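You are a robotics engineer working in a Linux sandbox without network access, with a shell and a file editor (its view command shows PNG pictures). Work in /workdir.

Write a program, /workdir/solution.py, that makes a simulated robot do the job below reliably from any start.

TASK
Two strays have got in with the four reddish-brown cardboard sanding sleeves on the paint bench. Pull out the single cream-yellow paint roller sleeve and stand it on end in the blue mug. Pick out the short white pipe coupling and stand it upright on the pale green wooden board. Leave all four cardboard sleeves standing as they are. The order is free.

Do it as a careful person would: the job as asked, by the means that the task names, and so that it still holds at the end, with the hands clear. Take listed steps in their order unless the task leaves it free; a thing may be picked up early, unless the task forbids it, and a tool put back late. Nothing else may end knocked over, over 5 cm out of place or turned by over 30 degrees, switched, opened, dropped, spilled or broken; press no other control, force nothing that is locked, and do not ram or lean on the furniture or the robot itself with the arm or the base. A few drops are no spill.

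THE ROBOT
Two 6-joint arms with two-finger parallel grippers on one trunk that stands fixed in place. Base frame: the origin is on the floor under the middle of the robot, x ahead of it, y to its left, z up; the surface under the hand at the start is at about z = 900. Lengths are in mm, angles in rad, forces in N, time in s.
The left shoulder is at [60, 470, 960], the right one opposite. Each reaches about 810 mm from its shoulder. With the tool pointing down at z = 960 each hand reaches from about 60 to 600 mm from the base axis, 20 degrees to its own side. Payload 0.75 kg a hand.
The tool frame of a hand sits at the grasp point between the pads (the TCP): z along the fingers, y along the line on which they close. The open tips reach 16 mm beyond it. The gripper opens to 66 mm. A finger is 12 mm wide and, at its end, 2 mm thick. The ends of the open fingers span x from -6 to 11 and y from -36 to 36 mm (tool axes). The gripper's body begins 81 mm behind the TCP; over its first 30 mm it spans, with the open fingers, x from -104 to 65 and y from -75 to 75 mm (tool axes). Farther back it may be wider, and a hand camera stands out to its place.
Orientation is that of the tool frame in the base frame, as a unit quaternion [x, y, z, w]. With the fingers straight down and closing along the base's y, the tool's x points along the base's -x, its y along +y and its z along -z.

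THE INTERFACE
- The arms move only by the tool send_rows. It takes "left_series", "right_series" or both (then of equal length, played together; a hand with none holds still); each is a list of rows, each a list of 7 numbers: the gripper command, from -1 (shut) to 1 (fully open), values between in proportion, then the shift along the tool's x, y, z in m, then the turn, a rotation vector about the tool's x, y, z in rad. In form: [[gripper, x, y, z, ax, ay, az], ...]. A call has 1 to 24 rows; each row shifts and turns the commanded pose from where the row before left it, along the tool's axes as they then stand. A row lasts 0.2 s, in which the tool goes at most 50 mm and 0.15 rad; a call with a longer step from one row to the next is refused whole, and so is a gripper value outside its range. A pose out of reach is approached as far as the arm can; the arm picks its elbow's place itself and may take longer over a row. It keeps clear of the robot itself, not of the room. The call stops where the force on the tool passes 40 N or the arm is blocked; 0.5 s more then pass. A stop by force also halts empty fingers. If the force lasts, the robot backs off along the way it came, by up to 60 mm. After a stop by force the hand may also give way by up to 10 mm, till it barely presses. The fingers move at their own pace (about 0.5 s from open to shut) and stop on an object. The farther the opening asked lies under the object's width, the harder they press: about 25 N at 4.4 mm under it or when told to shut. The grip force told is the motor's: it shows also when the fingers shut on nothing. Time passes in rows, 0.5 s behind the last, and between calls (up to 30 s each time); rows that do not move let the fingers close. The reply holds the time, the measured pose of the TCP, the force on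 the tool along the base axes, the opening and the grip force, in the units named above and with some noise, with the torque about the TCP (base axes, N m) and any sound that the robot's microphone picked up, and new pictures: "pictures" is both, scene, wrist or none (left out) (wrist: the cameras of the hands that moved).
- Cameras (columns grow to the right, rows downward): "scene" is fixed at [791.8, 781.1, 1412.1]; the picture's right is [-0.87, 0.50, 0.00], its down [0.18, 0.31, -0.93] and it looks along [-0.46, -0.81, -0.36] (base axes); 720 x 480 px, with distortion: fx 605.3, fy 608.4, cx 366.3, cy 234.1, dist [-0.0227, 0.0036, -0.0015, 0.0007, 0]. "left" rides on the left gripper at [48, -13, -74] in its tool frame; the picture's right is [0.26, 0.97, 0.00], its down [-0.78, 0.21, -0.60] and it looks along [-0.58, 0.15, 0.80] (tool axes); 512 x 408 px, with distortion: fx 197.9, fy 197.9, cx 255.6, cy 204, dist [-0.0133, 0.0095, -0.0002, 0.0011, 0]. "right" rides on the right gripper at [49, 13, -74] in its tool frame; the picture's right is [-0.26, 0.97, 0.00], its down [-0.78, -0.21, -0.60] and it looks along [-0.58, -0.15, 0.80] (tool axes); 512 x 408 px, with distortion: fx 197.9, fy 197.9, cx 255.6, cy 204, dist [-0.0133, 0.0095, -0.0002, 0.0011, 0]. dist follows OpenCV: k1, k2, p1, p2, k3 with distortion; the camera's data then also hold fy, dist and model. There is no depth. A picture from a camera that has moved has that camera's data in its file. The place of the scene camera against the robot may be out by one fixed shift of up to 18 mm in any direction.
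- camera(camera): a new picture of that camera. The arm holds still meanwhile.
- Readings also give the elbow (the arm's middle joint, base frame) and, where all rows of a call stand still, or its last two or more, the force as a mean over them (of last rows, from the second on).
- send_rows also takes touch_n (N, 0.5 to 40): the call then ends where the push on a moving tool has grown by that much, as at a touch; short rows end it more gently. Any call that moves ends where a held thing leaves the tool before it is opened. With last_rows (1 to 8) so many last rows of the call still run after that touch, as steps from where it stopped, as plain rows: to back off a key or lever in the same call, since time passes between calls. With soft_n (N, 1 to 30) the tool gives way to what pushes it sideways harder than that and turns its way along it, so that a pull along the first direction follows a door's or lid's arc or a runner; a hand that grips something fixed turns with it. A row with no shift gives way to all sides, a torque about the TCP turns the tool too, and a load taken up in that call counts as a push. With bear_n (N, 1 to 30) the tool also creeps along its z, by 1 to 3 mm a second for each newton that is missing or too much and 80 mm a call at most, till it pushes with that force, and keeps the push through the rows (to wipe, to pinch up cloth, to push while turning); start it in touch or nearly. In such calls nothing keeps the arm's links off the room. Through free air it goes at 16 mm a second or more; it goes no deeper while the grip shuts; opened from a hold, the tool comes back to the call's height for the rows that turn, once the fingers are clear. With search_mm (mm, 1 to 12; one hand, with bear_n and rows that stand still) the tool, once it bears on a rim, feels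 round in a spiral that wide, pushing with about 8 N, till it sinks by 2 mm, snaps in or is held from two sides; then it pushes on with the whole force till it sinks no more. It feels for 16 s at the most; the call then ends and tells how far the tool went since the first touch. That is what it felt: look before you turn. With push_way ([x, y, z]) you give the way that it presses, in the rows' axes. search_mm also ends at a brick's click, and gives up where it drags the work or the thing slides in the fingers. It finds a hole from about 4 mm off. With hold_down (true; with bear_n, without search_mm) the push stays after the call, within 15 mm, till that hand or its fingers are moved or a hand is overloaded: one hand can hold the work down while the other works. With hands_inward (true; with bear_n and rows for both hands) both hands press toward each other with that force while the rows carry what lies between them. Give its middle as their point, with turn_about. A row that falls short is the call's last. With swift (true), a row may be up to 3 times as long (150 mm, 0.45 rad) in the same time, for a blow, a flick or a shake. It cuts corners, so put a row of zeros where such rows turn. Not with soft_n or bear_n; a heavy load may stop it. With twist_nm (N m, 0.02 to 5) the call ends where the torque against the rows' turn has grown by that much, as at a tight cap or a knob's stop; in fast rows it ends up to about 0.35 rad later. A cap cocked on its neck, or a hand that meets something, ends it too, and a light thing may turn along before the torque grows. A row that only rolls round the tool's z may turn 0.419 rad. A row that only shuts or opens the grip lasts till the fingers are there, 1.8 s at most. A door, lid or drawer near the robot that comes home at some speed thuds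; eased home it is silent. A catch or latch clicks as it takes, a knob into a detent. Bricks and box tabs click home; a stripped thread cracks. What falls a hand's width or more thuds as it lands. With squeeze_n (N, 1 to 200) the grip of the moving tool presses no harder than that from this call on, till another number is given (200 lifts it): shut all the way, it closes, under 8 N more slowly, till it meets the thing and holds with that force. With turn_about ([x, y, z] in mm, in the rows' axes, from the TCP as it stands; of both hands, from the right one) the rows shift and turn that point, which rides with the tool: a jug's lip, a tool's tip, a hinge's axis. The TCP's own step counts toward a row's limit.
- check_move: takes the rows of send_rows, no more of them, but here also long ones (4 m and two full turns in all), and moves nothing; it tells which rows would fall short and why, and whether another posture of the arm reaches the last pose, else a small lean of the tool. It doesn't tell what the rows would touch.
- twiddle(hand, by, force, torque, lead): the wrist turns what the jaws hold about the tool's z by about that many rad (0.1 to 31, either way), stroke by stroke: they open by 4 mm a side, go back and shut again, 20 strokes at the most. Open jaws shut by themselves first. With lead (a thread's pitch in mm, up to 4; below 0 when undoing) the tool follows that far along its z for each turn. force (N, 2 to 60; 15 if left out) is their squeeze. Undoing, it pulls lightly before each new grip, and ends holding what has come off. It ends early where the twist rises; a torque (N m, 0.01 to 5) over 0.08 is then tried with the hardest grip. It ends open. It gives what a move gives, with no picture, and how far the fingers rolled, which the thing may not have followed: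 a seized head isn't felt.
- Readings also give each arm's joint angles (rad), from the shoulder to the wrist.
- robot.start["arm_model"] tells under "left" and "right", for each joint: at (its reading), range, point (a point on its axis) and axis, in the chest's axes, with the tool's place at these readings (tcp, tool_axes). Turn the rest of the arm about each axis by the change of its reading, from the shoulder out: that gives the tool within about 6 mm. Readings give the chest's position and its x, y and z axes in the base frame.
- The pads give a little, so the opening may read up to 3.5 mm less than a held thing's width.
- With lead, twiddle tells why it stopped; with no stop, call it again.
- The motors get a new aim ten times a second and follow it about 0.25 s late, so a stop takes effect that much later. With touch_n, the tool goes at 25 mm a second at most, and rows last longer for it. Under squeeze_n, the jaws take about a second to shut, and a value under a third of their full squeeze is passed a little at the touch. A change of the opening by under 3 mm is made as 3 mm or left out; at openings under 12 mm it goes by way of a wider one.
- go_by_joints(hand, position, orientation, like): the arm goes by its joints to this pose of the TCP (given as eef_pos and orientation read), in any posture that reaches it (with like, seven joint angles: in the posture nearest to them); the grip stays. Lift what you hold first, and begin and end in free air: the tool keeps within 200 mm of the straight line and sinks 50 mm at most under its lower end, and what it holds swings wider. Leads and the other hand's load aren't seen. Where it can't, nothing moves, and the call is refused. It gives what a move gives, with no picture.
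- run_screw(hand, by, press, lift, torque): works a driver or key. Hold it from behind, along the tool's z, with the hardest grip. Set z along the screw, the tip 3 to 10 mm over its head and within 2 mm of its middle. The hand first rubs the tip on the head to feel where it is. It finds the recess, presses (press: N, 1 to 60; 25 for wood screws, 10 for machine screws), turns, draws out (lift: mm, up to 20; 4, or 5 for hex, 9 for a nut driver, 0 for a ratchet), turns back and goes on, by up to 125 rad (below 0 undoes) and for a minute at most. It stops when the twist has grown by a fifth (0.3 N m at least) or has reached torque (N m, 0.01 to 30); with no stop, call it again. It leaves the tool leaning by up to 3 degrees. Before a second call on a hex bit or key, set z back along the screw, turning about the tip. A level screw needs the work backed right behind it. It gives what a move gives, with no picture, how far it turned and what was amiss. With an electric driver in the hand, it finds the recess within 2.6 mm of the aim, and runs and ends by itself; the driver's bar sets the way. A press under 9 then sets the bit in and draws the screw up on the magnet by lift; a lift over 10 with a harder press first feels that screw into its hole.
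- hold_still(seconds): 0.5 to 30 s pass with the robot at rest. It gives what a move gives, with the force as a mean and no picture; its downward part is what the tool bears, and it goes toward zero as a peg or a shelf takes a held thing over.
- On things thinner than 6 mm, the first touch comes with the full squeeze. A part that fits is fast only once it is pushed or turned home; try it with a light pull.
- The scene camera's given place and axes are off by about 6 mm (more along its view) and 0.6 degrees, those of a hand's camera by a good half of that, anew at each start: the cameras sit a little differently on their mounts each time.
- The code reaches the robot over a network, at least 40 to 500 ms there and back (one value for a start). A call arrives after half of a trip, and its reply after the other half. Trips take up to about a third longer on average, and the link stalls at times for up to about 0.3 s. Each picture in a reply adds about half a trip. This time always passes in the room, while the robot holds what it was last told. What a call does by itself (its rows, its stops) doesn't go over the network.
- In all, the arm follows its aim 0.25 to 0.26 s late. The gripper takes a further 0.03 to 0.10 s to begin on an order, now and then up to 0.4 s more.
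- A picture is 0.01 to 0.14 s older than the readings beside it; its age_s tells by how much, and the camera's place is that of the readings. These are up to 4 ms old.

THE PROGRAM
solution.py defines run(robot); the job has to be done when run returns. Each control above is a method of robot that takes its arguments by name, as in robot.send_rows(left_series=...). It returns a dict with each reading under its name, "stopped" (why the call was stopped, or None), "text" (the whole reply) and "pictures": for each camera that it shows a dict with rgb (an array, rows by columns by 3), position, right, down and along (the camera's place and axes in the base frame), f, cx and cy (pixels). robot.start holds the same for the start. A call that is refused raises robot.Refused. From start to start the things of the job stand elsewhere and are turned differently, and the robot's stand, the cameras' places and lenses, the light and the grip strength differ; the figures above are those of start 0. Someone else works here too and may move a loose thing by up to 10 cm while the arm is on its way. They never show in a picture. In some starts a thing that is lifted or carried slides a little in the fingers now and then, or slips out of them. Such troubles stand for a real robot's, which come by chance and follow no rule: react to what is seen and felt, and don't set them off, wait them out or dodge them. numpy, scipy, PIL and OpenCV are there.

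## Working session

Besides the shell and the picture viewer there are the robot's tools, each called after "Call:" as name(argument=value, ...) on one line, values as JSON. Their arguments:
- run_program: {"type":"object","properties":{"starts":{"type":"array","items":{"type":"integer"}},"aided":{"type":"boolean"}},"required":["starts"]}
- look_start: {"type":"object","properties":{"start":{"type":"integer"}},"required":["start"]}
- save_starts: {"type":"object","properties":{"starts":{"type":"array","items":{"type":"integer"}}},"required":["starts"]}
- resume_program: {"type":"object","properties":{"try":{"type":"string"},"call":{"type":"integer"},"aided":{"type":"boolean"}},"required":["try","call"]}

Start 0 reads:
time_s: 0.0
left_eef_pos: [300.8, 470.0, 1179.1]
left_orientation: [0.001, 1.0, 0.0, -0.004]
left_contact_force: [-0.3, 0.2, -0.7]
left_wrist_torque: [-0.02, 0.02, 0.0]
left_width: 66.0
left_finger_force: 0.0
left_joint angles: [-0.002, -0.311, 0.0, 1.487, 0.0, 1.972, -0.002]
left_elbow: [25.1, 469.8, 1263.9]
right_eef_pos: [272.7, -226.7, 1182.6]
right_orientation: [0.0, 1.0, -0.004, -0.002]
right_contact_force: [-0.3, -0.5, -0.6]
right_wrist_torque: [0.05, -0.06, 0.01]
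right_width: 66.0
right_finger_force: 0.1
right_joint angles: [0.853, -0.03, 0.0, 1.187, -0.002, 1.993, 0.852]
right_elbow: [93.1, -432.2, 1262.1]
chest position: [-0.0, 0.0, 959.9]
chest axes: [[1.0, -0.0004, 0.0], [0.0004, 1.0, 0.0], [0.0, 0.0, 1.0]]
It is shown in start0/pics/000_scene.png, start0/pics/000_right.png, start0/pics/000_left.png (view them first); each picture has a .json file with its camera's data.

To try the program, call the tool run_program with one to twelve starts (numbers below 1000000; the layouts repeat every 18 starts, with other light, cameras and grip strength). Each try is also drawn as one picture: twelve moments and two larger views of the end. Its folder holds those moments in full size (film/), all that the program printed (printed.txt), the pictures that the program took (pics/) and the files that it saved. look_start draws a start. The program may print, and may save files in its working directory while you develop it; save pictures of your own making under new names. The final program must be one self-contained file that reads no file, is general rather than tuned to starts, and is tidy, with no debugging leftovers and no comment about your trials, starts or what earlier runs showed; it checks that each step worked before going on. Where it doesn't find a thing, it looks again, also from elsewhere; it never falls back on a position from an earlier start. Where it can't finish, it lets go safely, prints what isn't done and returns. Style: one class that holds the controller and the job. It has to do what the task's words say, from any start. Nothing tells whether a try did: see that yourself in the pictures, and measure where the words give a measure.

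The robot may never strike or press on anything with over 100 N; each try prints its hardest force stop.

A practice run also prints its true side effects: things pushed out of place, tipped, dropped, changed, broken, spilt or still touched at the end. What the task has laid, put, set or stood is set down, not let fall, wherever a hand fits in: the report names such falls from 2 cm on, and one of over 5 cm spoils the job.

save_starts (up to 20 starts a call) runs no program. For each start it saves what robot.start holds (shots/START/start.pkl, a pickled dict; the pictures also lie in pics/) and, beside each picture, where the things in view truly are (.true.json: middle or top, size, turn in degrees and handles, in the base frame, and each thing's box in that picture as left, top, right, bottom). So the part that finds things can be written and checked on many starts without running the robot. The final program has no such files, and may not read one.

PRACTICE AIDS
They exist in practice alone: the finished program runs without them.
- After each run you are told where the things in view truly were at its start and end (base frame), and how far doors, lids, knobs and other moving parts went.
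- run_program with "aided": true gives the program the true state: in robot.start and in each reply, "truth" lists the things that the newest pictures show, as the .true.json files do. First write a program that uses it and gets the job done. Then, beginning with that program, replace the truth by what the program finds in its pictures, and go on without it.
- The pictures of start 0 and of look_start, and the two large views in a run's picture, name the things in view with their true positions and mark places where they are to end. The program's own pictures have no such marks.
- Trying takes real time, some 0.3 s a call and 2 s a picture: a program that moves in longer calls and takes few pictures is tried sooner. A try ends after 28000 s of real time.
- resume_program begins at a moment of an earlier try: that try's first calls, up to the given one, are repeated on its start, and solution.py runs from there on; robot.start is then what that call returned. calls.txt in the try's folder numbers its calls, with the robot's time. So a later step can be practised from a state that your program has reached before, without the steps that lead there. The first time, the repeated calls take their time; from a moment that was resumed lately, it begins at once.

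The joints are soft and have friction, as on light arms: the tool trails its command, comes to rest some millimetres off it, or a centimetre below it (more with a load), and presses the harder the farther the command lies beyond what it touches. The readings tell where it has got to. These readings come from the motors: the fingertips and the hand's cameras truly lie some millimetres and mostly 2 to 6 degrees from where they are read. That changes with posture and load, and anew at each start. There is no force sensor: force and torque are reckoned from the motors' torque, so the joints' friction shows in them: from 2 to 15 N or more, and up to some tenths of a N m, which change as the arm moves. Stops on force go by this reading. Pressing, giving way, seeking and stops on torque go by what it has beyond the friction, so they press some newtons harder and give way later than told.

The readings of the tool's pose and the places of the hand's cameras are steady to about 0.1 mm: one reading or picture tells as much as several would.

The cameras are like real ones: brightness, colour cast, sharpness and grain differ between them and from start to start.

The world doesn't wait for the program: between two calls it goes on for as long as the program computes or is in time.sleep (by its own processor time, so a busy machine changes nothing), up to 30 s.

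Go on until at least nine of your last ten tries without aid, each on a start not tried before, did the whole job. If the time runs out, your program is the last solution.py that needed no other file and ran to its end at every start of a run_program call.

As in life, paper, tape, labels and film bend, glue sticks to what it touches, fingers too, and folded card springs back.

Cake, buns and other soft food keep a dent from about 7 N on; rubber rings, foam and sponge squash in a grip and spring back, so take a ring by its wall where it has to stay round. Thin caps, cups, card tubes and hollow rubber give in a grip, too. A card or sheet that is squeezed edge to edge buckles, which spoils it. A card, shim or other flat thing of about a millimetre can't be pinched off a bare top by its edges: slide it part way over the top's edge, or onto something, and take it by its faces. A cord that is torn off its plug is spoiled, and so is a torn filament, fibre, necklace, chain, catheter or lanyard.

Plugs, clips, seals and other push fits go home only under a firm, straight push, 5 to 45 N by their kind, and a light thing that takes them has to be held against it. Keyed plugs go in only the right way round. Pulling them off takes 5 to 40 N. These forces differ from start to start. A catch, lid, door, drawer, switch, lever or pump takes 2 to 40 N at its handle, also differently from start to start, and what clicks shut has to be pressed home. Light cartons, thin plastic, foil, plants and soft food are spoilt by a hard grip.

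```bash
cd /workdir; ls -laR . | head -50; cat start0/pics/*.json; nproc; free -g; python3 -V; pip list 2>/dev/null
```

```text
.:
total 16
drwxr-xr-x  4 agent agent 4096 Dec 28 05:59 .
drwxr-xr-x 22 root  root  4096 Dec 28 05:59 ..
drwxr-xr-x  2 agent agent 4096 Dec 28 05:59 pics
drwxr-xr-x  3 agent agent 4096 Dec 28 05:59 start0

./pics:
total 8
drwxr-xr-x 2 agent agent 4096 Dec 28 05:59 .
drwxr-xr-x 4 agent agent 4096 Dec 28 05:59 ..

./start0:
total 12
drwxr-xr-x 3 agent agent 4096 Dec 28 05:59 .
drwxr-xr-x 4 agent agent 4096 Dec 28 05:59 ..
drwxr-xr-x 2 agent agent 4096 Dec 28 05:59 pics

./start0/pics:
total 1040
drwxr-xr-x 2 agent agent   4096 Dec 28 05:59 .
drwxr-xr-x 3 agent agent   4096 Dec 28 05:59 ..
-rw-r--r-- 1 agent agent    273 Jan  1  1970 000_left.json
-rw-r--r-- 1 agent agent 249633 Jan  1  1970 000_left.png
-rw-r--r-- 1 agent agent    278 Jan  1  1970 000_right.json
-rw-r--r-- 1 agent agent 265165 Jan  1  1970 000_right.png
-rw-r--r-- 1 agent agent    275 Jan  1  1970 000_scene.json
-rw-r--r-- 1 agent agent 526358 Jan  1  1970 000_scene.png
{"position": [253.8, 456.9, 1253.1], "right": [-0.2551, 0.967, 0.0006], "down": [0.779, 0.2051, 0.5924], "along": [0.5726, 0.1516, -0.8056], "f": 197.9, "cx": 255.6, "cy": 204.0, "fy": 197.9, "dist": [-0.0133, 0.0095, -0.0002, 0.0011, 0], "model": "radial", "age_s": 0.044}{"position": [224.4, -212.3, 1256.3], "right": [0.2566, 0.9665, -0.0079], "down": [0.7765, -0.2013, 0.5971], "along": [0.5754, -0.1594, -0.8022], "f": 197.9, "cx": 255.6, "cy": 204.0, "fy": 197.9, "dist": [-0.0133, 0.0095, -0.0002, 0.0011, 0], "model": "radial", "age_s": 0.041}{"position": [791.8, 781.1, 1412.1], "right": [-0.8688, 0.4952, 0.0], "down": [0.1785, 0.3132, -0.9327], "along": [-0.4619, -0.8104, -0.3606], "f": 605.3, "cx": 366.3, "cy":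 234.1, "fy": 608.4, "dist": [-0.0227, 0.0036, -0.0015, 0.0007, 0], "model": "radial", "age_s": 0.056}2
               total        used        free      shared  buff/cache   available
Mem:               3           0           3           0           0           3
Swap:              0           0           0
Python 3.13.15
```

View /workdir/start0/pics/000_scene.png

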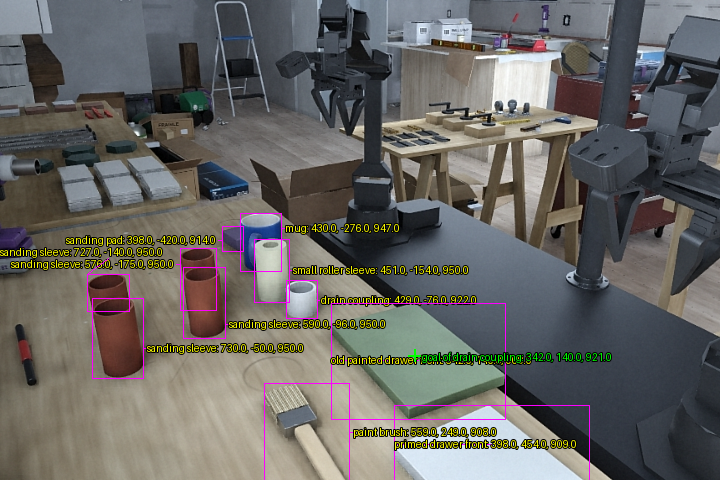

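View /workdir/start0/pics/000_right.png

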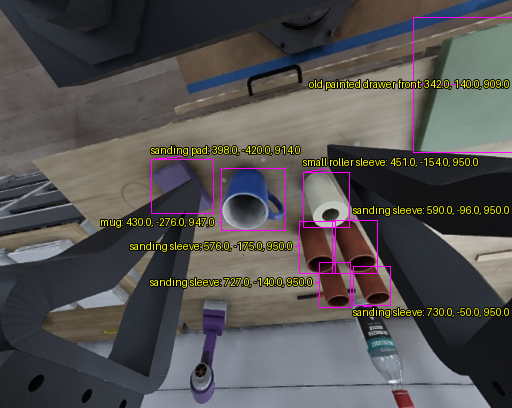

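View /workdir/start0/pics/000_left.png

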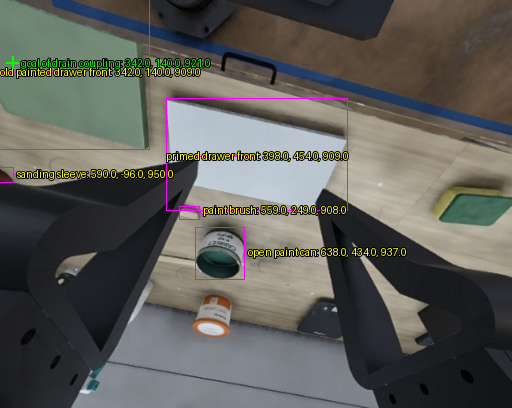

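Call:
save_starts(starts=[0,1,2,3,4,5,6,7,8,9,10,11,12,13,14,15,16,17])

```text
shots/0: start.pkl, pics/000_scene.true.json, pics/000_right.true.json, pics/000_left.true.json
shots/1: start.pkl, pics/000_scene.true.json, pics/000_right.true.json, pics/000_left.true.json
shots/2: start.pkl, pics/000_scene.true.json, pics/000_right.true.json, pics/000_left.true.json
shots/3: start.pkl, pics/000_scene.true.json, pics/000_right.true.json, pics/000_left.true.json
shots/4: start.pkl, pics/000_scene.true.json, pics/000_right.true.json, pics/000_left.true.json
shots/5: start.pkl, pics/000_scene.true.json, pics/000_right.true.json, pics/000_left.true.json
shots/6: start.pkl, pics/000_scene.true.json, pics/000_right.true.json, pics/000_left.true.json
shots/7: start.pkl, pics/000_scene.true.json, pics/000_right.true.json, pics/000_left.true.json
shots/8: start.pkl, pics/000_scene.true.json, pics/000_right.true.json, pics/000_left.true.json
shots/9: start.pkl, pics/000_scene.true.json, pics/000_right.true.json, pics/000_left.true.json
shots/10: start.pkl, pics/000_scene.true.json, pics/000_right.true.json, pics/000_left.true.json
shots/11: start.pkl, pics/000_scene.true.json, pics/000_right.true.json, pics/000_left.true.json
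shots/12: start.pkl, pics/000_scene.true.json, pics/000_right.true.json, pics/000_left.true.json
shots/13: start.pkl, pics/000_scene.true.json, pics/000_right.true.json, pics/000_left.true.json
shots/14: start.pkl, pics/000_scene.true.json, pics/000_right.true.json, pics/000_left.true.json
shots/15: start.pkl, pics/000_scene.true.json, pics/000_right.true.json, pics/000_left.true.json
shots/16: start.pkl, pics/000_scene.true.json, pics/000_right.true.json, pics/000_left.true.json
shots/17: start.pkl, pics/000_scene.true.json, pics/000_right.true.json, pics/000_left.true.json
```

```bash
cd /workdir; ls shots/0 shots/0/pics; cat shots/0/pics/000_scene.true.json; echo; python3 -c "
import pickle
s=pickle.load(open('shots/0/start.pkl','rb'))
for k,v in s.items():
    if k=='pictures':
        for c,p in v.items():
            print(c,{a:(b.shape if hasattr(b,'shape') and b.ndim>1 else b) for a,b in p.items()})
    else: print(k,repr(v))
"; python3 -c "
import numpy, scipy, cv2, PIL
print(numpy.__version__, scipy.__version__, cv2.__version__, PIL.__version__)
import matplotlib"
```

```text
shots/0:
pics
start.pkl

shots/0/pics:
000_left.json
000_left.png
000_left.true.json
000_right.json
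000_right.png
000_right.true.json
000_scene.json
000_scene.png
000_scene.true.json
{"time_s": 0.0, "things": [{"name": "small roller sleeve", "centre": [451.0, -154.0, 950.0], "size": [56.0, 56.0, 100.0], "yaw": 0.0, "tilt": 0, "foot_top_z": [900.0, 1000.0], "box": [254, 239, 289, 302]}, {"name": "mug", "centre": [430.0, -276.0, 947.0], "size": [116.0, 78.0, 95.0], "yaw": 56.0, "tilt": 0, "foot_top_z": [900.0, 995.0], "handles": [[460.0, -232.0, 955.0]], "box": [240, 213, 281, 271]}, {"name": "drain coupling", "centre": [429.0, -76.0, 922.0], "size": [52.0, 52.0, 45.0], "yaw": 144.0, "tilt": 0, "foot_top_z": [900.0, 945.0], "box": [286, 280, 317, 318]}, {"name": "old painted drawer front", "centre": [342.0, 140.0, 909.0], "size": [240.0, 160.0, 18.0], "yaw": 89.0, "tilt": 0, "foot_top_z": [900.0, 918.0], "box": [331, 303, 505, 419]}, {"name": "sanding sleeve", "centre": [576.0, -175.0, 950.0], "size": [56.0, 56.0, 100.0], "yaw": -124.0, "tilt": 0, "foot_top_z": [900.0, 1000.0], "box": [180, 248, 216, 310]}, {"name": "sanding sleeve", "centre": [590.0, -96.0, 950.0], "size": [56.0, 56.0, 100.0], "yaw": 180.0, "tilt": 0, "foot_top_z": [900.0, 1000.0], "box": [183, 267, 225, 338]}, {"name": "sanding sleeve", "centre": [727.0, -140.0, 950.0], "size": [56.0, 56.0, 100.0], "yaw": 26.0, "tilt": 0, "foot_top_z": [900.0, 1000.0], "box": [87, 274, 129, 311]}, {"name": "sanding sleeve", "centre": [730.0, -50.0, 950.0], "size": [56.0, 56.0, 100.0], "yaw": -59.0, "tilt": 0, "foot_top_z": [900.0, 1000.0], "box": [92, 298, 143, 378]}, {"name": "primed drawer front", "centre": [398.0, 454.0, 909.0], "size": [300.0, 150.0, 18.0], "yaw": -88.0, "tilt": 0, "foot_top_z": [900.0, 918.0], "box": [394, 405, 589, 485]}, {"name": "sanding pad", "centre": [398.0, -420.0, 914.0], "size": [70.0, 110.0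, 28.0], "yaw": -80.0, "tilt": 0, "foot_top_z": [900.0, 928.0], "box": [222, 226, 243, 251]}, {"name": "open paint can", "centre": [638.0, 434.0, 937.0], "size": [104.0, 104.0, 75.0], "yaw": -90.0, "tilt": 0, "foot_top_z": [900.0, 975.0]}, {"name": "paint brush", "centre": [559.0, 249.0, 908.0], "size": [230.0, 44.0, 18.0], "yaw": 88.0, "tilt": 1, "foot_top_z": [898.0, 919.0], "box": [264, 383, 349, 485]}]}
stopped None
text 'time_s: 0.0\nleft_eef_pos: [300.8, 470.0, 1179.1]\nleft_orientation: [0.001, 1.0, 0.0, -0.004]\nleft_contact_force: [-0.3, 0.2, -0.7]\nleft_wrist_torque: [-0.02, 0.02, 0.0]\nleft_width: 66.0\nleft_finger_force: 0.0\nleft_joint angles: [-0.002, -0.311, 0.0, 1.487, 0.0, 1.972, -0.002]\nleft_elbow: [25.1, 469.8, 1263.9]\nright_eef_pos: [272.7, -226.7, 1182.6]\nright_orientation: [0.0, 1.0, -0.004, -0.002]\nright_contact_force: [-0.3, -0.5, -0.6]\nright_wrist_torque: [0.05, -0.06, 0.01]\nright_width: 66.0\nright_finger_force: 0.1\nright_joint angles: [0.853, -0.03, 0.0, 1.187, -0.002, 1.993, 0.852]\nright_elbow: [93.1, -432.2, 1262.1]\nchest position: [-0.0, 0.0, 959.9]\nchest axes: [[1.0, -0.0004, 0.0], [0.0004, 1.0, 0.0], [0.0, 0.0, 1.0]]'
time_s 0.0
left_eef_pos [300.8, 470.0, 1179.1]
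left_orientation [0.001, 1.0, 0.0, -0.004]
left_contact_force [-0.3, 0.2, -0.7]
left_wrist_torque [-0.02, 0.02, 0.0]
left_width 66.0
left_finger_force 0.0
left_joint angles [-0.002, -0.311, 0.0, 1.487, 0.0, 1.972, -0.002]
left_elbow [25.1, 469.8, 1263.9]
right_eef_pos [272.7, -226.7, 1182.6]
right_orientation [0.0, 1.0, -0.004, -0.002]
right_contact_force [-0.3, -0.5, -0.6]
right_wrist_torque [0.05, -0.06, 0.01]
right_width 66.0
right_finger_force 0.1
right_joint angles [0.853, -0.03, 0.0, 1.187, -0.002, 1.993, 0.852]
right_elbow [93.1, -432.2, 1262.1]
chest position [-0.0, 0.0, 959.9]
chest axes [[1.0, -0.0004, 0.0], [0.0004, 1.0, 0.0], [0.0, 0.0, 1.0]]
scene {'position': array([ 791.8,  781.1, 1412.1]), 'right': array([-0.8688,  0.4952,  0.    ]), 'down': array([ 0.1785,  0.3132, -0.9327]), 'along': array([-0.4619, -0.8104, -0.3606]), 'f': 605.3, 'cx': 366.3, 'cy': 234.1, 'fy': 608.4, 'dist': array([-0.0227,  0.0036, -0.0015,  0.0007,  0.    ]), 'model': 'radial', 'age_s': 0.056, 'rgb': (480, 720, 3)}
right {'position': array([ 224.4, -212.3, 1256.3]), 'right': array([ 0.2566,  0.9665, -0.0079]), 'down': array([ 0.7765, -0.2013,  0.5971]), 'along': array([ 0.5754, -0.1594, -0.8022]), 'f': 197.9, 'cx': 255.6, 'cy': 204.0, 'fy': 197.9, 'dist': array([-0.0133,  0.0095, -0.0002,  0.0011,  0.    ]), 'model': 'radial', 'age_s': 0.041, 'rgb': (408, 512, 3)}
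left {'position': array([ 253.8,  456.9, 1253.1]), 'right': array([-2.551e-01,  9.670e-01,  6.000e-04]), 'down': array([0.779 , 0.2051, 0.5924]), 'along': array([ 0.5726,  0.1516, -0.8056]), 'f': 197.9, 'cx': 255.6, 'cy': 204.0, 'fy': 197.9, 'dist': array([-0.0133,  0.0095, -0.0002,  0.0011,  0.    ]), 'model': 'radial', 'age_s': 0.044, 'rgb': (408, 512, 3)}
arm_model {'left': {'at': [-0.00122, -0.31015, 0.0, 1.48754, 0.00087, 1.97205, -0.00244], 'range': [[-3.05433, 3.05433], [-1.81514, 1.22173], [0.0, 0.0], [0.03491, 3.10669], [-3.05433, 3.05433], [-1.8326, 2.19911], [-3.05433, 3.05433]], 'point': [[60.0, 470.0, -48.1], [60.0, 470.0, 0.0], [60.0, 470.0, 0.0], [25.1, 470.0, 303.9], [209.9, 470.2, 380.5], [302.2, 470.3, 418.9], [301.4, 470.2, 314.1]], 'axis': [[0.0, 0.0, -1.0], [-0.0013, 1.0, 0.0], [0.0, 0.0, 0.0], [-0.0013, 1.0, 0.0], [-0.9236, -0.0012, -0.3834], [-0.001, 1.0, -0.0007], [0.0077, 0.0007, 1.0]], 'slides': [False, False, False, False, False, False, False], 'tcp': [300.7, 470.2, 219.1], 'tool_axes': [[-1.0, 0.0007, 0.0069], [0.0007, 1.0, -0.0007], [-0.0069, -0.0007, -1.0]]}, 'right': {'at': [0.85416, -0.03019, 0.0, 1.18682, -0.00244, 1.99386, 0.85259], 'range': [[-3.05433, 3.05433], [-1.81514, 1.22173], [0.0, 0.0], [0.03491, 3.10669], [-3.05433, 3.05433], [-1.8326, 2.19911], [-3.05433, 3.05433]], 'point': [[60.0, -470.0, -48.0], [60.0, -470.0, 0.0], [60.0, -470.0, 0.0], [93.2, -431.9, 301.7], [213.4, -293.9, 382.1], [273.5, -224.8, 422.4], [273.1, -225.7, 317.7]], 'axis': [[0.0, 0.0, 1.0], [-0.7541, 0.6568, 0.0], [0.0, 0.0, 0.0], [-0.7541, 0.6568, 0.0], [0.6013, 0.6903, 0.4024], [-0.7534, 0.6576, -0.0023], [-0.0042, -0.0083, -1.0]], 'slides': [False, False, False, False, False, False, False], 'tcp': [272.8, -226.5, 222.7], 'tool_axes': [[-1.0, 0.0001, 0.0034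], [0.0001, 1.0, -0.0083], [-0.0034, -0.0083, -1.0]]}}
2.3.5 1.16.1 4.12.0 12.3.0Traceback (most recent call last):
  File "<string>", line 4, in <module>
    import matplotlib
ModuleNotFoundError: No module named 'matplotlib'
```

```bash
cd /workdir; cat > tab.py <<'E'
import pickle,json,sys
import numpy as np
from PIL import Image
for i in map(int,sys.argv[1:]):
    s=pickle.load(open(f'shots/{i}/start.pkl','rb'))
    t={}
    print('---',i,'L',s['left_eef_pos'],'R',s['right_eef_pos'],'cam',s['pictures']['scene']['position'],s['pictures']['scene']['f'], s['pictures']['right']['f'],'chest',s['chest position'], s['chest axes'][0])
    seen=[]
    for c in ['scene','left','right']:
        for th in json.load(open(f'shots/{i}/pics/000_{c}.true.json'))['things']:
            k=(th['name'],tuple(th['centre']))
            if k not in seen:
                seen.append(k); print('   ',th['name'],th['centre'],th['size'],th['yaw'],th['foot_top_z'], 'box' in th)
E
python3 tab.py 0 1 2 3 4 5 6 7 8 9 10 11 12 13 14 15 16 17
python3 -c "
import pickle,numpy as np
from PIL import Image
for g in range(3):
    im=Image.new('RGB',(1440,1440))
    for j in range(6):
        s=pickle.load(open(f'shots/{g*6+j}/start.pkl','rb'))
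        im.paste(Image.fromarray(s['pictures']['scene']['rgb']),((j%2)*720,(j//2)*480))
    im.save(f'pics/m{g}.png')
"
```

```text
--- 0 L [300.8, 470.0, 1179.1] R [272.7, -226.7, 1182.6] cam [ 791.8  781.1 1412.1] 605.3 197.9 chest [-0.0, 0.0, 959.9] [1.0, -0.0004, 0.0]
    small roller sleeve [451.0, -154.0, 950.0] [56.0, 56.0, 100.0] 0.0 [900.0, 1000.0] True
    mug [430.0, -276.0, 947.0] [116.0, 78.0, 95.0] 56.0 [900.0, 995.0] True
    drain coupling [429.0, -76.0, 922.0] [52.0, 52.0, 45.0] 144.0 [900.0, 945.0] True
    old painted drawer front [342.0, 140.0, 909.0] [240.0, 160.0, 18.0] 89.0 [900.0, 918.0] True
    sanding sleeve [576.0, -175.0, 950.0] [56.0, 56.0, 100.0] -124.0 [900.0, 1000.0] True
    sanding sleeve [590.0, -96.0, 950.0] [56.0, 56.0, 100.0] 180.0 [900.0, 1000.0] True
    sanding sleeve [727.0, -140.0, 950.0] [56.0, 56.0, 100.0] 26.0 [900.0, 1000.0] True
    sanding sleeve [730.0, -50.0, 950.0] [56.0, 56.0, 100.0] -59.0 [900.0, 1000.0] True
    primed drawer front [398.0, 454.0, 909.0] [300.0, 150.0, 18.0] -88.0 [900.0, 918.0] True
    sanding pad [398.0, -420.0, 914.0] [70.0, 110.0, 28.0] -80.0 [900.0, 928.0] True
    open paint can [638.0, 434.0, 937.0] [104.0, 104.0, 75.0] -90.0 [900.0, 975.0] False
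    paint brush [559.0, 249.0, 908.0] [230.0, 44.0, 18.0] 88.0 [898.0, 919.0] True
--- 1 L [300.5, 470.2, 1158.7] R [224.8, -683.9, 1176.8] cam [ 474.7  949.6 1389.7] 621.4 197.9 chest [0.0, -0.1, 960.0] [1.0, 0.0, 0.0]
    small roller sleeve [584.0, -164.0, 950.0] [56.0, 56.0, 100.0] -110.0 [900.0, 1000.0] True
    mug [532.0, -287.0, 947.0] [116.0, 78.0, 95.0] 31.0 [900.0, 995.0] True
    drain coupling [562.0, -40.0, 922.0] [52.0, 52.0, 45.0] 78.0 [900.0, 945.0] True
    old painted drawer front [476.0, 204.0, 909.0] [240.0, 160.0, 18.0] -97.0 [900.0, 918.0] True
    sanding sleeve [797.0, -210.0, 950.0] [56.0, 56.0, 100.0] 20.0 [900.0, 1000.0] True
    sanding sleeve [735.0, 19.0, 950.0] [56.0, 56.0, 100.0] -165.0 [900.0, 1000.0] True
    sanding sleeve [846.0, -44.0, 950.0] [56.0, 56.0, 100.0] -168.0 [900.0, 1000.0] True
    sanding sleeve [849.0, 144.0, 950.0] [56.0, 56.0, 100.0] 31.0 [900.0, 1000.0] True
    primed drawer front [575.0, 550.0, 909.0] [300.0, 150.0, 18.0] -88.0 [900.0, 918.0] True
    sanding pad [498.0, -470.0, 914.0] [70.0, 110.0, 28.0] -80.0 [900.0, 928.0] True
--- 2 L [259.4, 129.5, 1181.9] R [300.6, -470.3, 1157.8] cam [ 840.3 1165.8 1323.5] 632.8 197.9 chest [0.1, -0.1, 960.3] [1.0, 0.0, 0.0]
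    small roller sleeve [417.0, -17.0, 950.0] [56.0, 56.0, 100.0] -76.0 [900.0, 1000.0] True
    mug [424.0, -143.0, 947.0] [116.0, 78.0, 95.0] 152.0 [900.0, 995.0] True
    drain coupling [571.0, 70.0, 922.0] [52.0, 52.0, 45.0] 168.0 [900.0, 945.0] True
    old painted drawer front [401.0, 288.0, 909.0] [240.0, 160.0, 18.0] 100.0 [900.0, 918.0] True
    sanding sleeve [583.0, -64.0, 950.0] [56.0, 56.0, 100.0] -97.0 [900.0, 1000.0] True
    sanding sleeve [652.0, 50.0, 950.0] [56.0, 56.0, 100.0] 180.0 [900.0, 1000.0] True
    sanding sleeve [741.0, 10.0, 950.0] [56.0, 56.0, 100.0] -118.0 [900.0, 1000.0] True
    sanding sleeve [691.0, 193.0, 950.0] [56.0, 56.0, 100.0] -112.0 [900.0, 1000.0] True
    sanding pad [398.0, -420.0, 914.0] [70.0, 110.0, 28.0] -80.0 [900.0, 928.0] True
--- 3 L [301.3, 469.4, 1176.8] R [243.5, -668.0, 1173.3] cam [ 509.  1688.  1480.8] 632.8 197.9 chest [0.1, -0.1, 960.0] [1.0, -0.0004, 0.0]
    small roller sleeve [551.0, -110.0, 950.0] [56.0, 56.0, 100.0] -33.0 [900.0, 1000.0] True
    mug [633.0, -266.0, 947.0] [116.0, 78.0, 95.0] -120.0 [900.0, 995.0] True
    drain coupling [640.0, 22.0, 922.0] [52.0, 52.0, 45.0] 58.0 [900.0, 945.0] True
    old painted drawer front [493.0, 237.0, 909.0] [240.0, 160.0, 18.0] 33.0 [900.0, 918.0] True
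    sanding sleeve [706.0, -107.0, 950.0] [56.0, 56.0, 100.0] 12.0 [900.0, 1000.0] True
    sanding sleeve [731.0, -23.0, 950.0] [56.0, 56.0, 100.0] 91.0 [900.0, 1000.0] True
    sanding sleeve [816.0, -60.0, 950.0] [56.0, 56.0, 100.0] 180.0 [900.0, 1000.0] True
    sanding sleeve [780.0, 169.0, 950.0] [56.0, 56.0, 100.0] -19.0 [900.0, 1000.0] True
    primed drawer front [544.0, 550.0, 909.0] [300.0, 150.0, 18.0] -88.0 [900.0, 918.0] True
    sanding pad [448.0, -470.0, 914.0] [70.0, 110.0, 28.0] -80.0 [900.0, 928.0] True
--- 4 L [300.4, 470.1, 1178.4] R [251.7, -145.0, 1181.8] cam [ 509.4 1283.4 1361.9] 632.8 197.9 chest [0.0, -0.0, 960.1] [1.0, 0.0, 0.0]
    small roller sleeve [447.0, -125.0, 950.0] [56.0, 56.0, 100.0] 142.0 [900.0, 1000.0] True
    mug [395.0, -248.0, 947.0] [116.0, 78.0, 95.0] -91.0 [900.0, 995.0] True
    drain coupling [439.0, 94.0, 922.0] [52.0, 52.0, 45.0] 86.0 [900.0, 945.0] True
    old painted drawer front [380.0, 239.0, 909.0] [240.0, 160.0, 18.0] -170.0 [900.0, 918.0] True
    sanding sleeve [564.0, -166.0, 950.0] [56.0, 56.0, 100.0] -169.0 [900.0, 1000.0] True
    sanding sleeve [623.0, 13.0, 950.0] [56.0, 56.0, 100.0] -23.0 [900.0, 1000.0] True
    sanding sleeve [719.0, -61.0, 950.0] [56.0, 56.0, 100.0] 26.0 [900.0, 1000.0] True
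    sanding sleeve [671.0, 108.0, 950.0] [56.0, 56.0, 100.0] -38.0 [900.0, 1000.0] True
    primed drawer front [398.0, 505.0, 909.0] [300.0, 150.0, 18.0] -88.0 [900.0, 918.0] True
    paint brush [559.0, 300.0, 908.0] [230.0, 44.0, 18.0] 88.0 [898.0, 919.0] True
    open paint can [638.0, 485.0, 937.0] [104.0, 104.0, 75.0] -90.0 [900.0, 975.0] True
    sanding pad [398.0, -470.0, 914.0] [70.0, 110.0, 28.0] -80.0 [900.0, 928.0] True
--- 5 L [262.9, 123.3, 1181.9] R [260.4, -128.1, 1181.3] cam [ 463.   814.6 1394.9] 486.2 197.9 chest [0.0, -0.1, 960.0] [1.0, -0.0004, 0.0]
    small roller sleeve [442.0, -74.0, 950.0] [56.0, 56.0, 100.0] -68.0 [900.0, 1000.0] True
    mug [412.0, -210.0, 947.0] [116.0, 78.0, 95.0] -103.0 [900.0, 995.0] True
    drain coupling [395.0, 28.0, 922.0] [52.0, 52.0, 45.0] -169.0 [900.0, 945.0] True
    old painted drawer front [393.0, 280.0, 909.0] [240.0, 160.0, 18.0] -2.0 [900.0, 918.0] True
    sanding sleeve [561.0, -57.0, 950.0] [56.0, 56.0, 100.0] 110.0 [900.0, 1000.0] True
    sanding sleeve [561.0, 41.0, 950.0] [56.0, 56.0, 100.0] 45.0 [900.0, 1000.0] True
    sanding sleeve [661.0, -22.0, 950.0] [56.0, 56.0, 100.0] 177.0 [900.0, 1000.0] True
    sanding sleeve [683.0, 157.0, 950.0] [56.0, 56.0, 100.0] 126.0 [900.0, 1000.0] True
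    sanding pad [398.0, -420.0, 914.0] [70.0, 110.0, 28.0] -80.0 [900.0, 928.0] True
    paint brush [559.0, 354.0, 908.0] [230.0, 44.0, 18.0] 88.0 [898.0, 919.0] True
--- 6 L [300.2, 469.8, 1157.3] R [300.4, -189.7, 1182.8] cam [  487.8 -1447.8  1722.2] 632.8 197.9 chest [-0.1, 0.1, 960.0] [1.0, 0.0, 0.0]
    small roller sleeve [449.0, -130.0, 950.0] [56.0, 56.0, 100.0] -172.0 [900.0, 1000.0] True
    mug [418.0, -276.0, 947.0] [116.0, 78.0, 95.0] -139.0 [900.0, 995.0] True
    drain coupling [420.0, 77.0, 922.0] [52.0, 52.0, 45.0] -49.0 [900.0, 945.0] True
    old painted drawer front [439.0, 230.0, 909.0] [240.0, 160.0, 18.0] -1.0 [900.0, 918.0] True
    sanding sleeve [633.0, -132.0, 950.0] [56.0, 56.0, 100.0] 64.0 [900.0, 1000.0] True
    sanding sleeve [640.0, -47.0, 950.0] [56.0, 56.0, 100.0] 180.0 [900.0, 1000.0] True
    sanding sleeve [720.0, -107.0, 950.0] [56.0, 56.0, 100.0] 180.0 [900.0, 1000.0] True
    sanding sleeve [744.0, 94.0, 950.0] [56.0, 56.0, 100.0] 174.0 [900.0, 1000.0] True
    primed drawer front [448.0, 503.0, 909.0] [300.0, 150.0, 18.0] -88.0 [900.0, 918.0] True
    sanding pad [448.0, -470.0, 914.0] [70.0, 110.0, 28.0] -80.0 [900.0, 928.0] True
    paint brush [609.0, 298.0, 908.0] [230.0, 44.0, 18.0] 88.0 [898.0, 919.0] TrueTraceback (most recent call last):
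  File "/workdir/tab.py", line 13, in <module>
    seen.append(k); print('   ',th['name'],th['centre'],th['size'],th['yaw'],th['foot_top_z'], 'box' in th)
                                                        ~~^^^^^^^^
KeyError: 'size'
```

View /workdir/pics/m0.png

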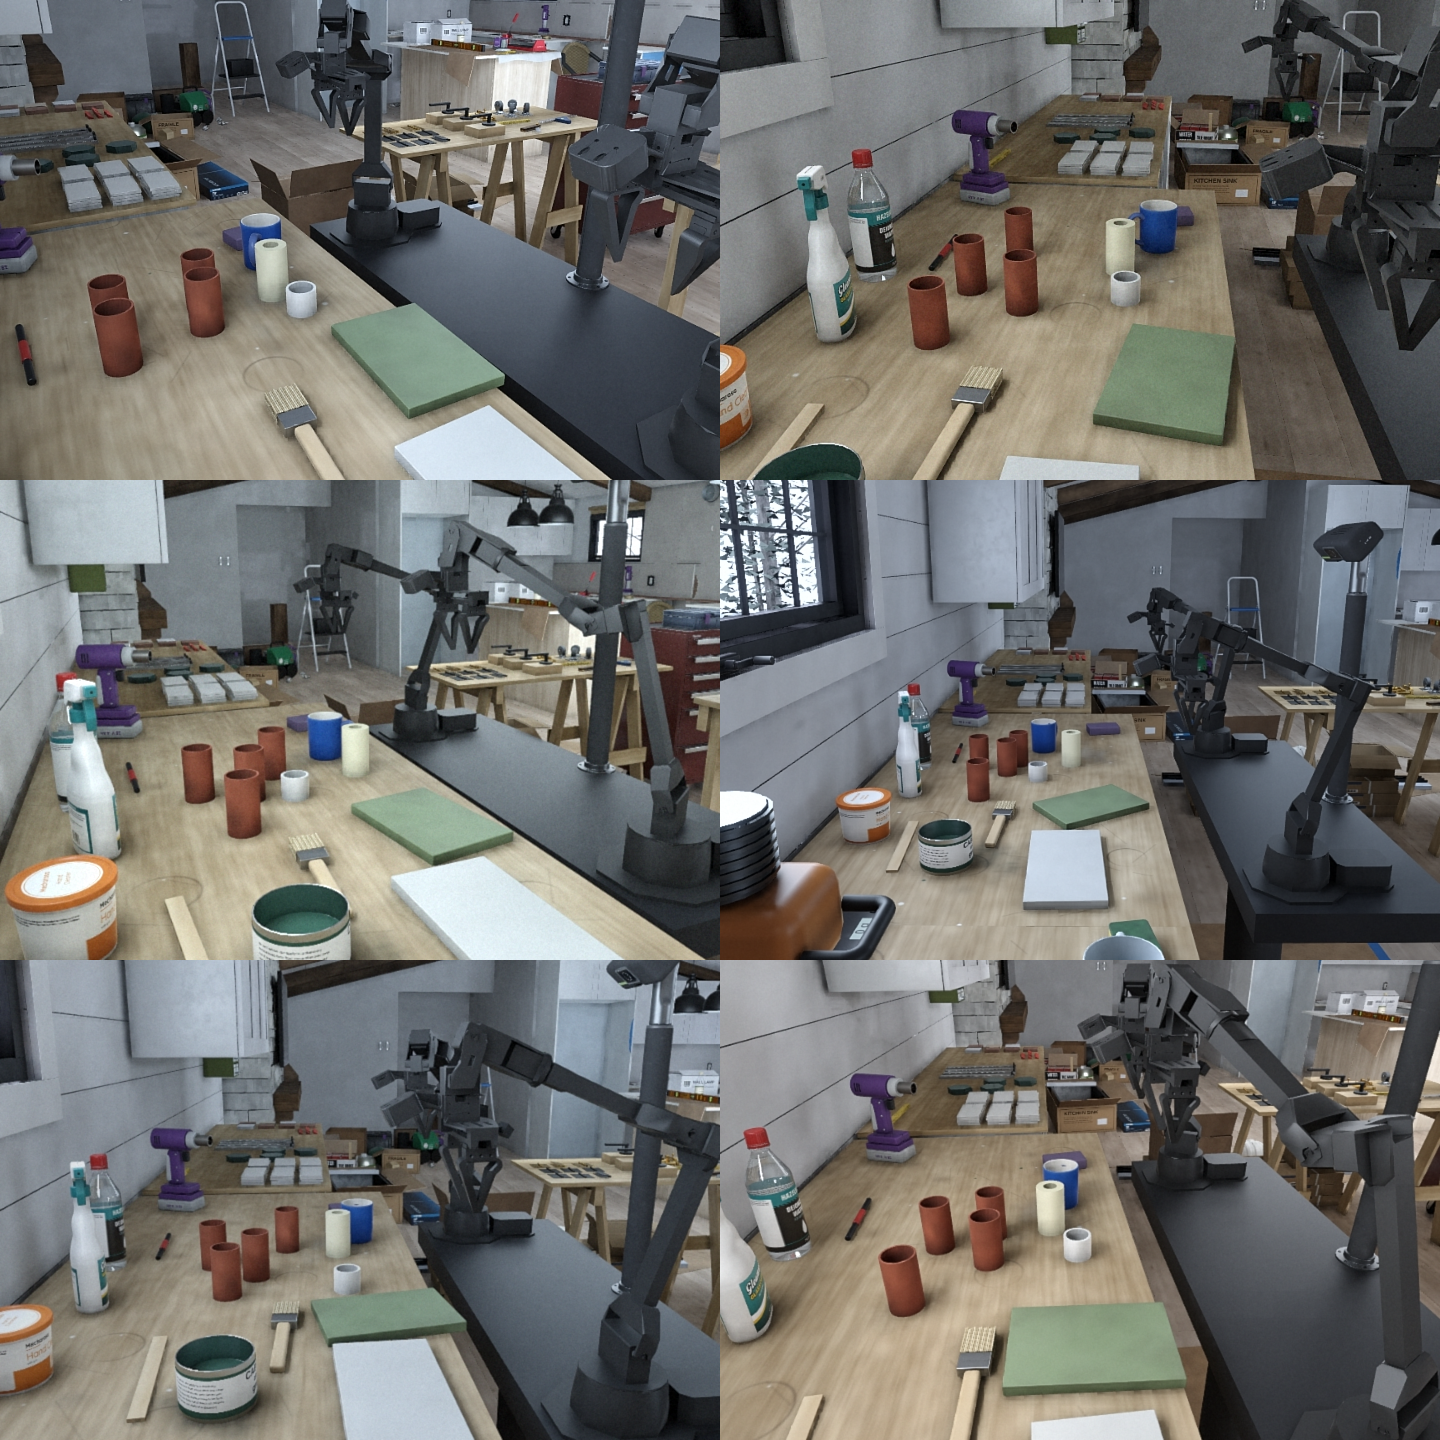

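```bash
cd /workdir; cat > tab.py <<'E'
import pickle,json,sys
import numpy as np
for i in map(int,sys.argv[1:]):
    s=pickle.load(open(f'shots/{i}/start.pkl','rb'))
    print('---',i,'L',s['left_eef_pos'],'R',s['right_eef_pos'],'cam',s['pictures']['scene']['position'],s['pictures']['scene']['f'], s['pictures']['right']['f'])
    seen=[];out={}
    for c in ['scene','left','right']:
        for th in json.load(open(f'shots/{i}/pics/000_{c}.true.json'))['things']:
            k=(th['name'],tuple(th['centre']))
            if k not in seen:
                seen.append(k); out.setdefault(th['name'],[]).append([int(x) for x in th['centre']]+([th.get('yaw')] if th['name'] in('mug','old painted drawer front') else []))
    print('  ',{k[:12]:v for k,v in out.items() if k not in('sanding pad','paint brush')})
E
python3 tab.py 6 7 8 9 10 11 12 13 14 15 16 17
```

```text
--- 6 L [300.2, 469.8, 1157.3] R [300.4, -189.7, 1182.8] cam [  487.8 -1447.8  1722.2] 632.8 197.9
   {'small roller': [[449, -130, 950]], 'mug': [[418, -276, 947, -139.0]], 'drain coupli': [[420, 77, 922]], 'old painted ': [[439, 230, 909, -1.0]], 'sanding slee': [[633, -132, 950], [640, -47, 950], [720, -107, 950], [744, 94, 950]], 'primed drawe': [[448, 503, 909]], 'grout sponge': [[428, 830, 916]]}
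--- 7 L [300.6, 469.8, 1158.4] R [235.3, -676.3, 1176.2] cam [ 754.4 1301.7 1410.2] 632.8 197.9
   {'small roller': [[631, -145, 950]], 'mug': [[560, -354, 947, -70.0]], 'drain coupli': [[667, 49, 922]], 'old painted ': [[529, 218, 909, 174.0]], 'sanding slee': [[732, -138, 950], [717, -43, 950], [870, -75, 950], [768, 93, 950]], 'primed drawe': [[556, 500, 909]], 'grout sponge': [[478, 780, 916]]}
--- 8 L [256.8, 134.8, 1181.5] R [268.1, -112.0, 1181.0] cam [ 898.1  725.4 1290.4] 543.9 197.9
   {'small roller': [[409, -13, 950]], 'mug': [[490, -144, 947, 179.0]], 'drain coupli': [[522, 82, 922]], 'old painted ': [[423, 255, 909, 10.0]], 'sanding slee': [[639, -31, 950], [650, 50, 950], [744, 16, 950], [680, 215, 950]]}
--- 9 L [300.7, 470.0, 1178.1] R [262.2, -124.2, 1182.0] cam [ 258.9 -668.6 1351.9] 613.9 197.9
   {'small roller': [[537, -91, 950]], 'mug': [[541, -191, 947, -171.0]], 'drain coupli': [[519, 68, 922]], 'old painted ': [[510, 255, 909, 180.0]], 'sanding slee': [[655, -91, 950], [657, -10, 950], [770, -65, 950], [845, 43, 950]], 'primed drawe': [[498, 545, 909]]}
--- 10 L [300.2, 189.1, 1181.9] R [300.3, -470.1, 1158.0] cam [ 395.1 1632.3 1421.9] 632.8 197.9
   {'small roller': [[455, 22, 950]], 'mug': [[448, -110, 947, -149.0]], 'drain coupli': [[474, 115, 922]], 'old painted ': [[434, 354, 909, 178.0]], 'sanding slee': [[625, -11, 950], [640, 81, 950], [720, 21, 950], [811, 136, 950]]}
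--- 11 L [300.2, 469.9, 1157.9] R [306.6, -178.2, 1182.0] cam [ 918.6 -706.3 1253.6] 632.8 197.9
   {'small roller': [[452, -85, 950]], 'mug': [[477, -291, 947, -61.0]], 'drain coupli': [[453, 67, 922]], 'old painted ': [[474, 260, 909, -180.0]], 'sanding slee': [[608, -141, 950], [616, -4, 950], [737, -45, 950], [702, 177, 950]], 'primed drawe': [[462, 550, 909]]}
--- 12 L [284.1, 212.4, 1182.9] R [300.8, -470.4, 1158.5] cam [-347.5  478.7 1335.1] 612.4 197.9
   {'small roller': [[371, -12, 950]], 'mug': [[464, -107, 947, -7.0]], 'drain coupli': [[338, 174, 922]], 'old painted ': [[410, 350, 909, -180.0]], 'sanding slee': [[571, -20, 950], [590, 90, 950], [685, 41, 950], [689, 179, 950]], 'subway tile': [[505, -653, 939], [507, -654, 931], [504, -655, 923], [508, -654, 915], [602, -656, 939], [604, -654, 931], [603, -655, 923]]}
--- 13 L [300.8, 469.9, 1179.9] R [301.9, -185.5, 1182.0] cam [ 466.3 1290.6 1377.3] 632.8 197.9
   {'small roller': [[550, -159, 950]], 'mug': [[531, -309, 947, 47.0]], 'drain coupli': [[627, -21, 922]], 'old painted ': [[476, 144, 909, -164.0]], 'sanding slee': [[681, -188, 950], [720, -22, 950], [849, -85, 950], [777, 91, 950]], 'primed drawe': [[528, 500, 909]], 'grout sponge': [[428, 780, 916]]}
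--- 14 L [300.8, 470.5, 1177.7] R [303.2, -183.4, 1181.9] cam [ 759.1  883.3 1364.8] 618.6 197.9
   {'small roller': [[516, -122, 950]], 'mug': [[382, -151, 947, 128.0]], 'drain coupli': [[529, 22, 922]], 'old painted ': [[431, 194, 909, 93.0]], 'sanding slee': [[637, -186, 950], [604, 26, 950], [704, -46, 950], [669, 113, 950]], 'primed drawe': [[448, 516, 909]]}
--- 15 L [300.3, 470.1, 1179.4] R [304.2, -182.0, 1182.3] cam [ 357.6 1277.1 1349.5] 632.8 197.9
   {'small roller': [[474, -142, 950]], 'mug': [[414, -261, 947, 126.0]], 'drain coupli': [[502, -49, 922]], 'old painted ': [[427, 111, 909, -167.0]], 'sanding slee': [[621, -173, 950], [629, -26, 950], [746, -123, 950], [707, 69, 950]], 'primed drawe': [[448, 468, 909]]}
--- 16 L [256.3, 136.8, 1181.8] R [300.7, -470.4, 1158.3] cam [ 593.7 1083.  1548.1] 632.8 197.9
   {'small roller': [[417, -15, 950]], 'mug': [[366, -166, 947, -123.0]], 'drain coupli': [[524, 121, 922]], 'old painted ': [[397, 260, 909, 0.0]], 'sanding slee': [[559, -154, 950], [625, 50, 950], [700, 17, 950], [652, 195, 950]]}
--- 17 L [300.7, 469.9, 1179.1] R [270.3, -229.5, 1183.3] cam [ 950.7 1164.4 1474.4] 632.8 197.9
   {'small roller': [[552, -271, 950]], 'mug': [[442, -317, 947, -84.0]], 'drain coupli': [[530, -107, 922]], 'old painted ': [[442, 48, 909, -178.0]], 'sanding slee': [[594, -354, 950], [639, -186, 950], [734, -269, 950], [781, -63, 950]], 'primed drawe': [[448, 343, 909]], 'grout sponge': [[428, 780, 916]]}
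```

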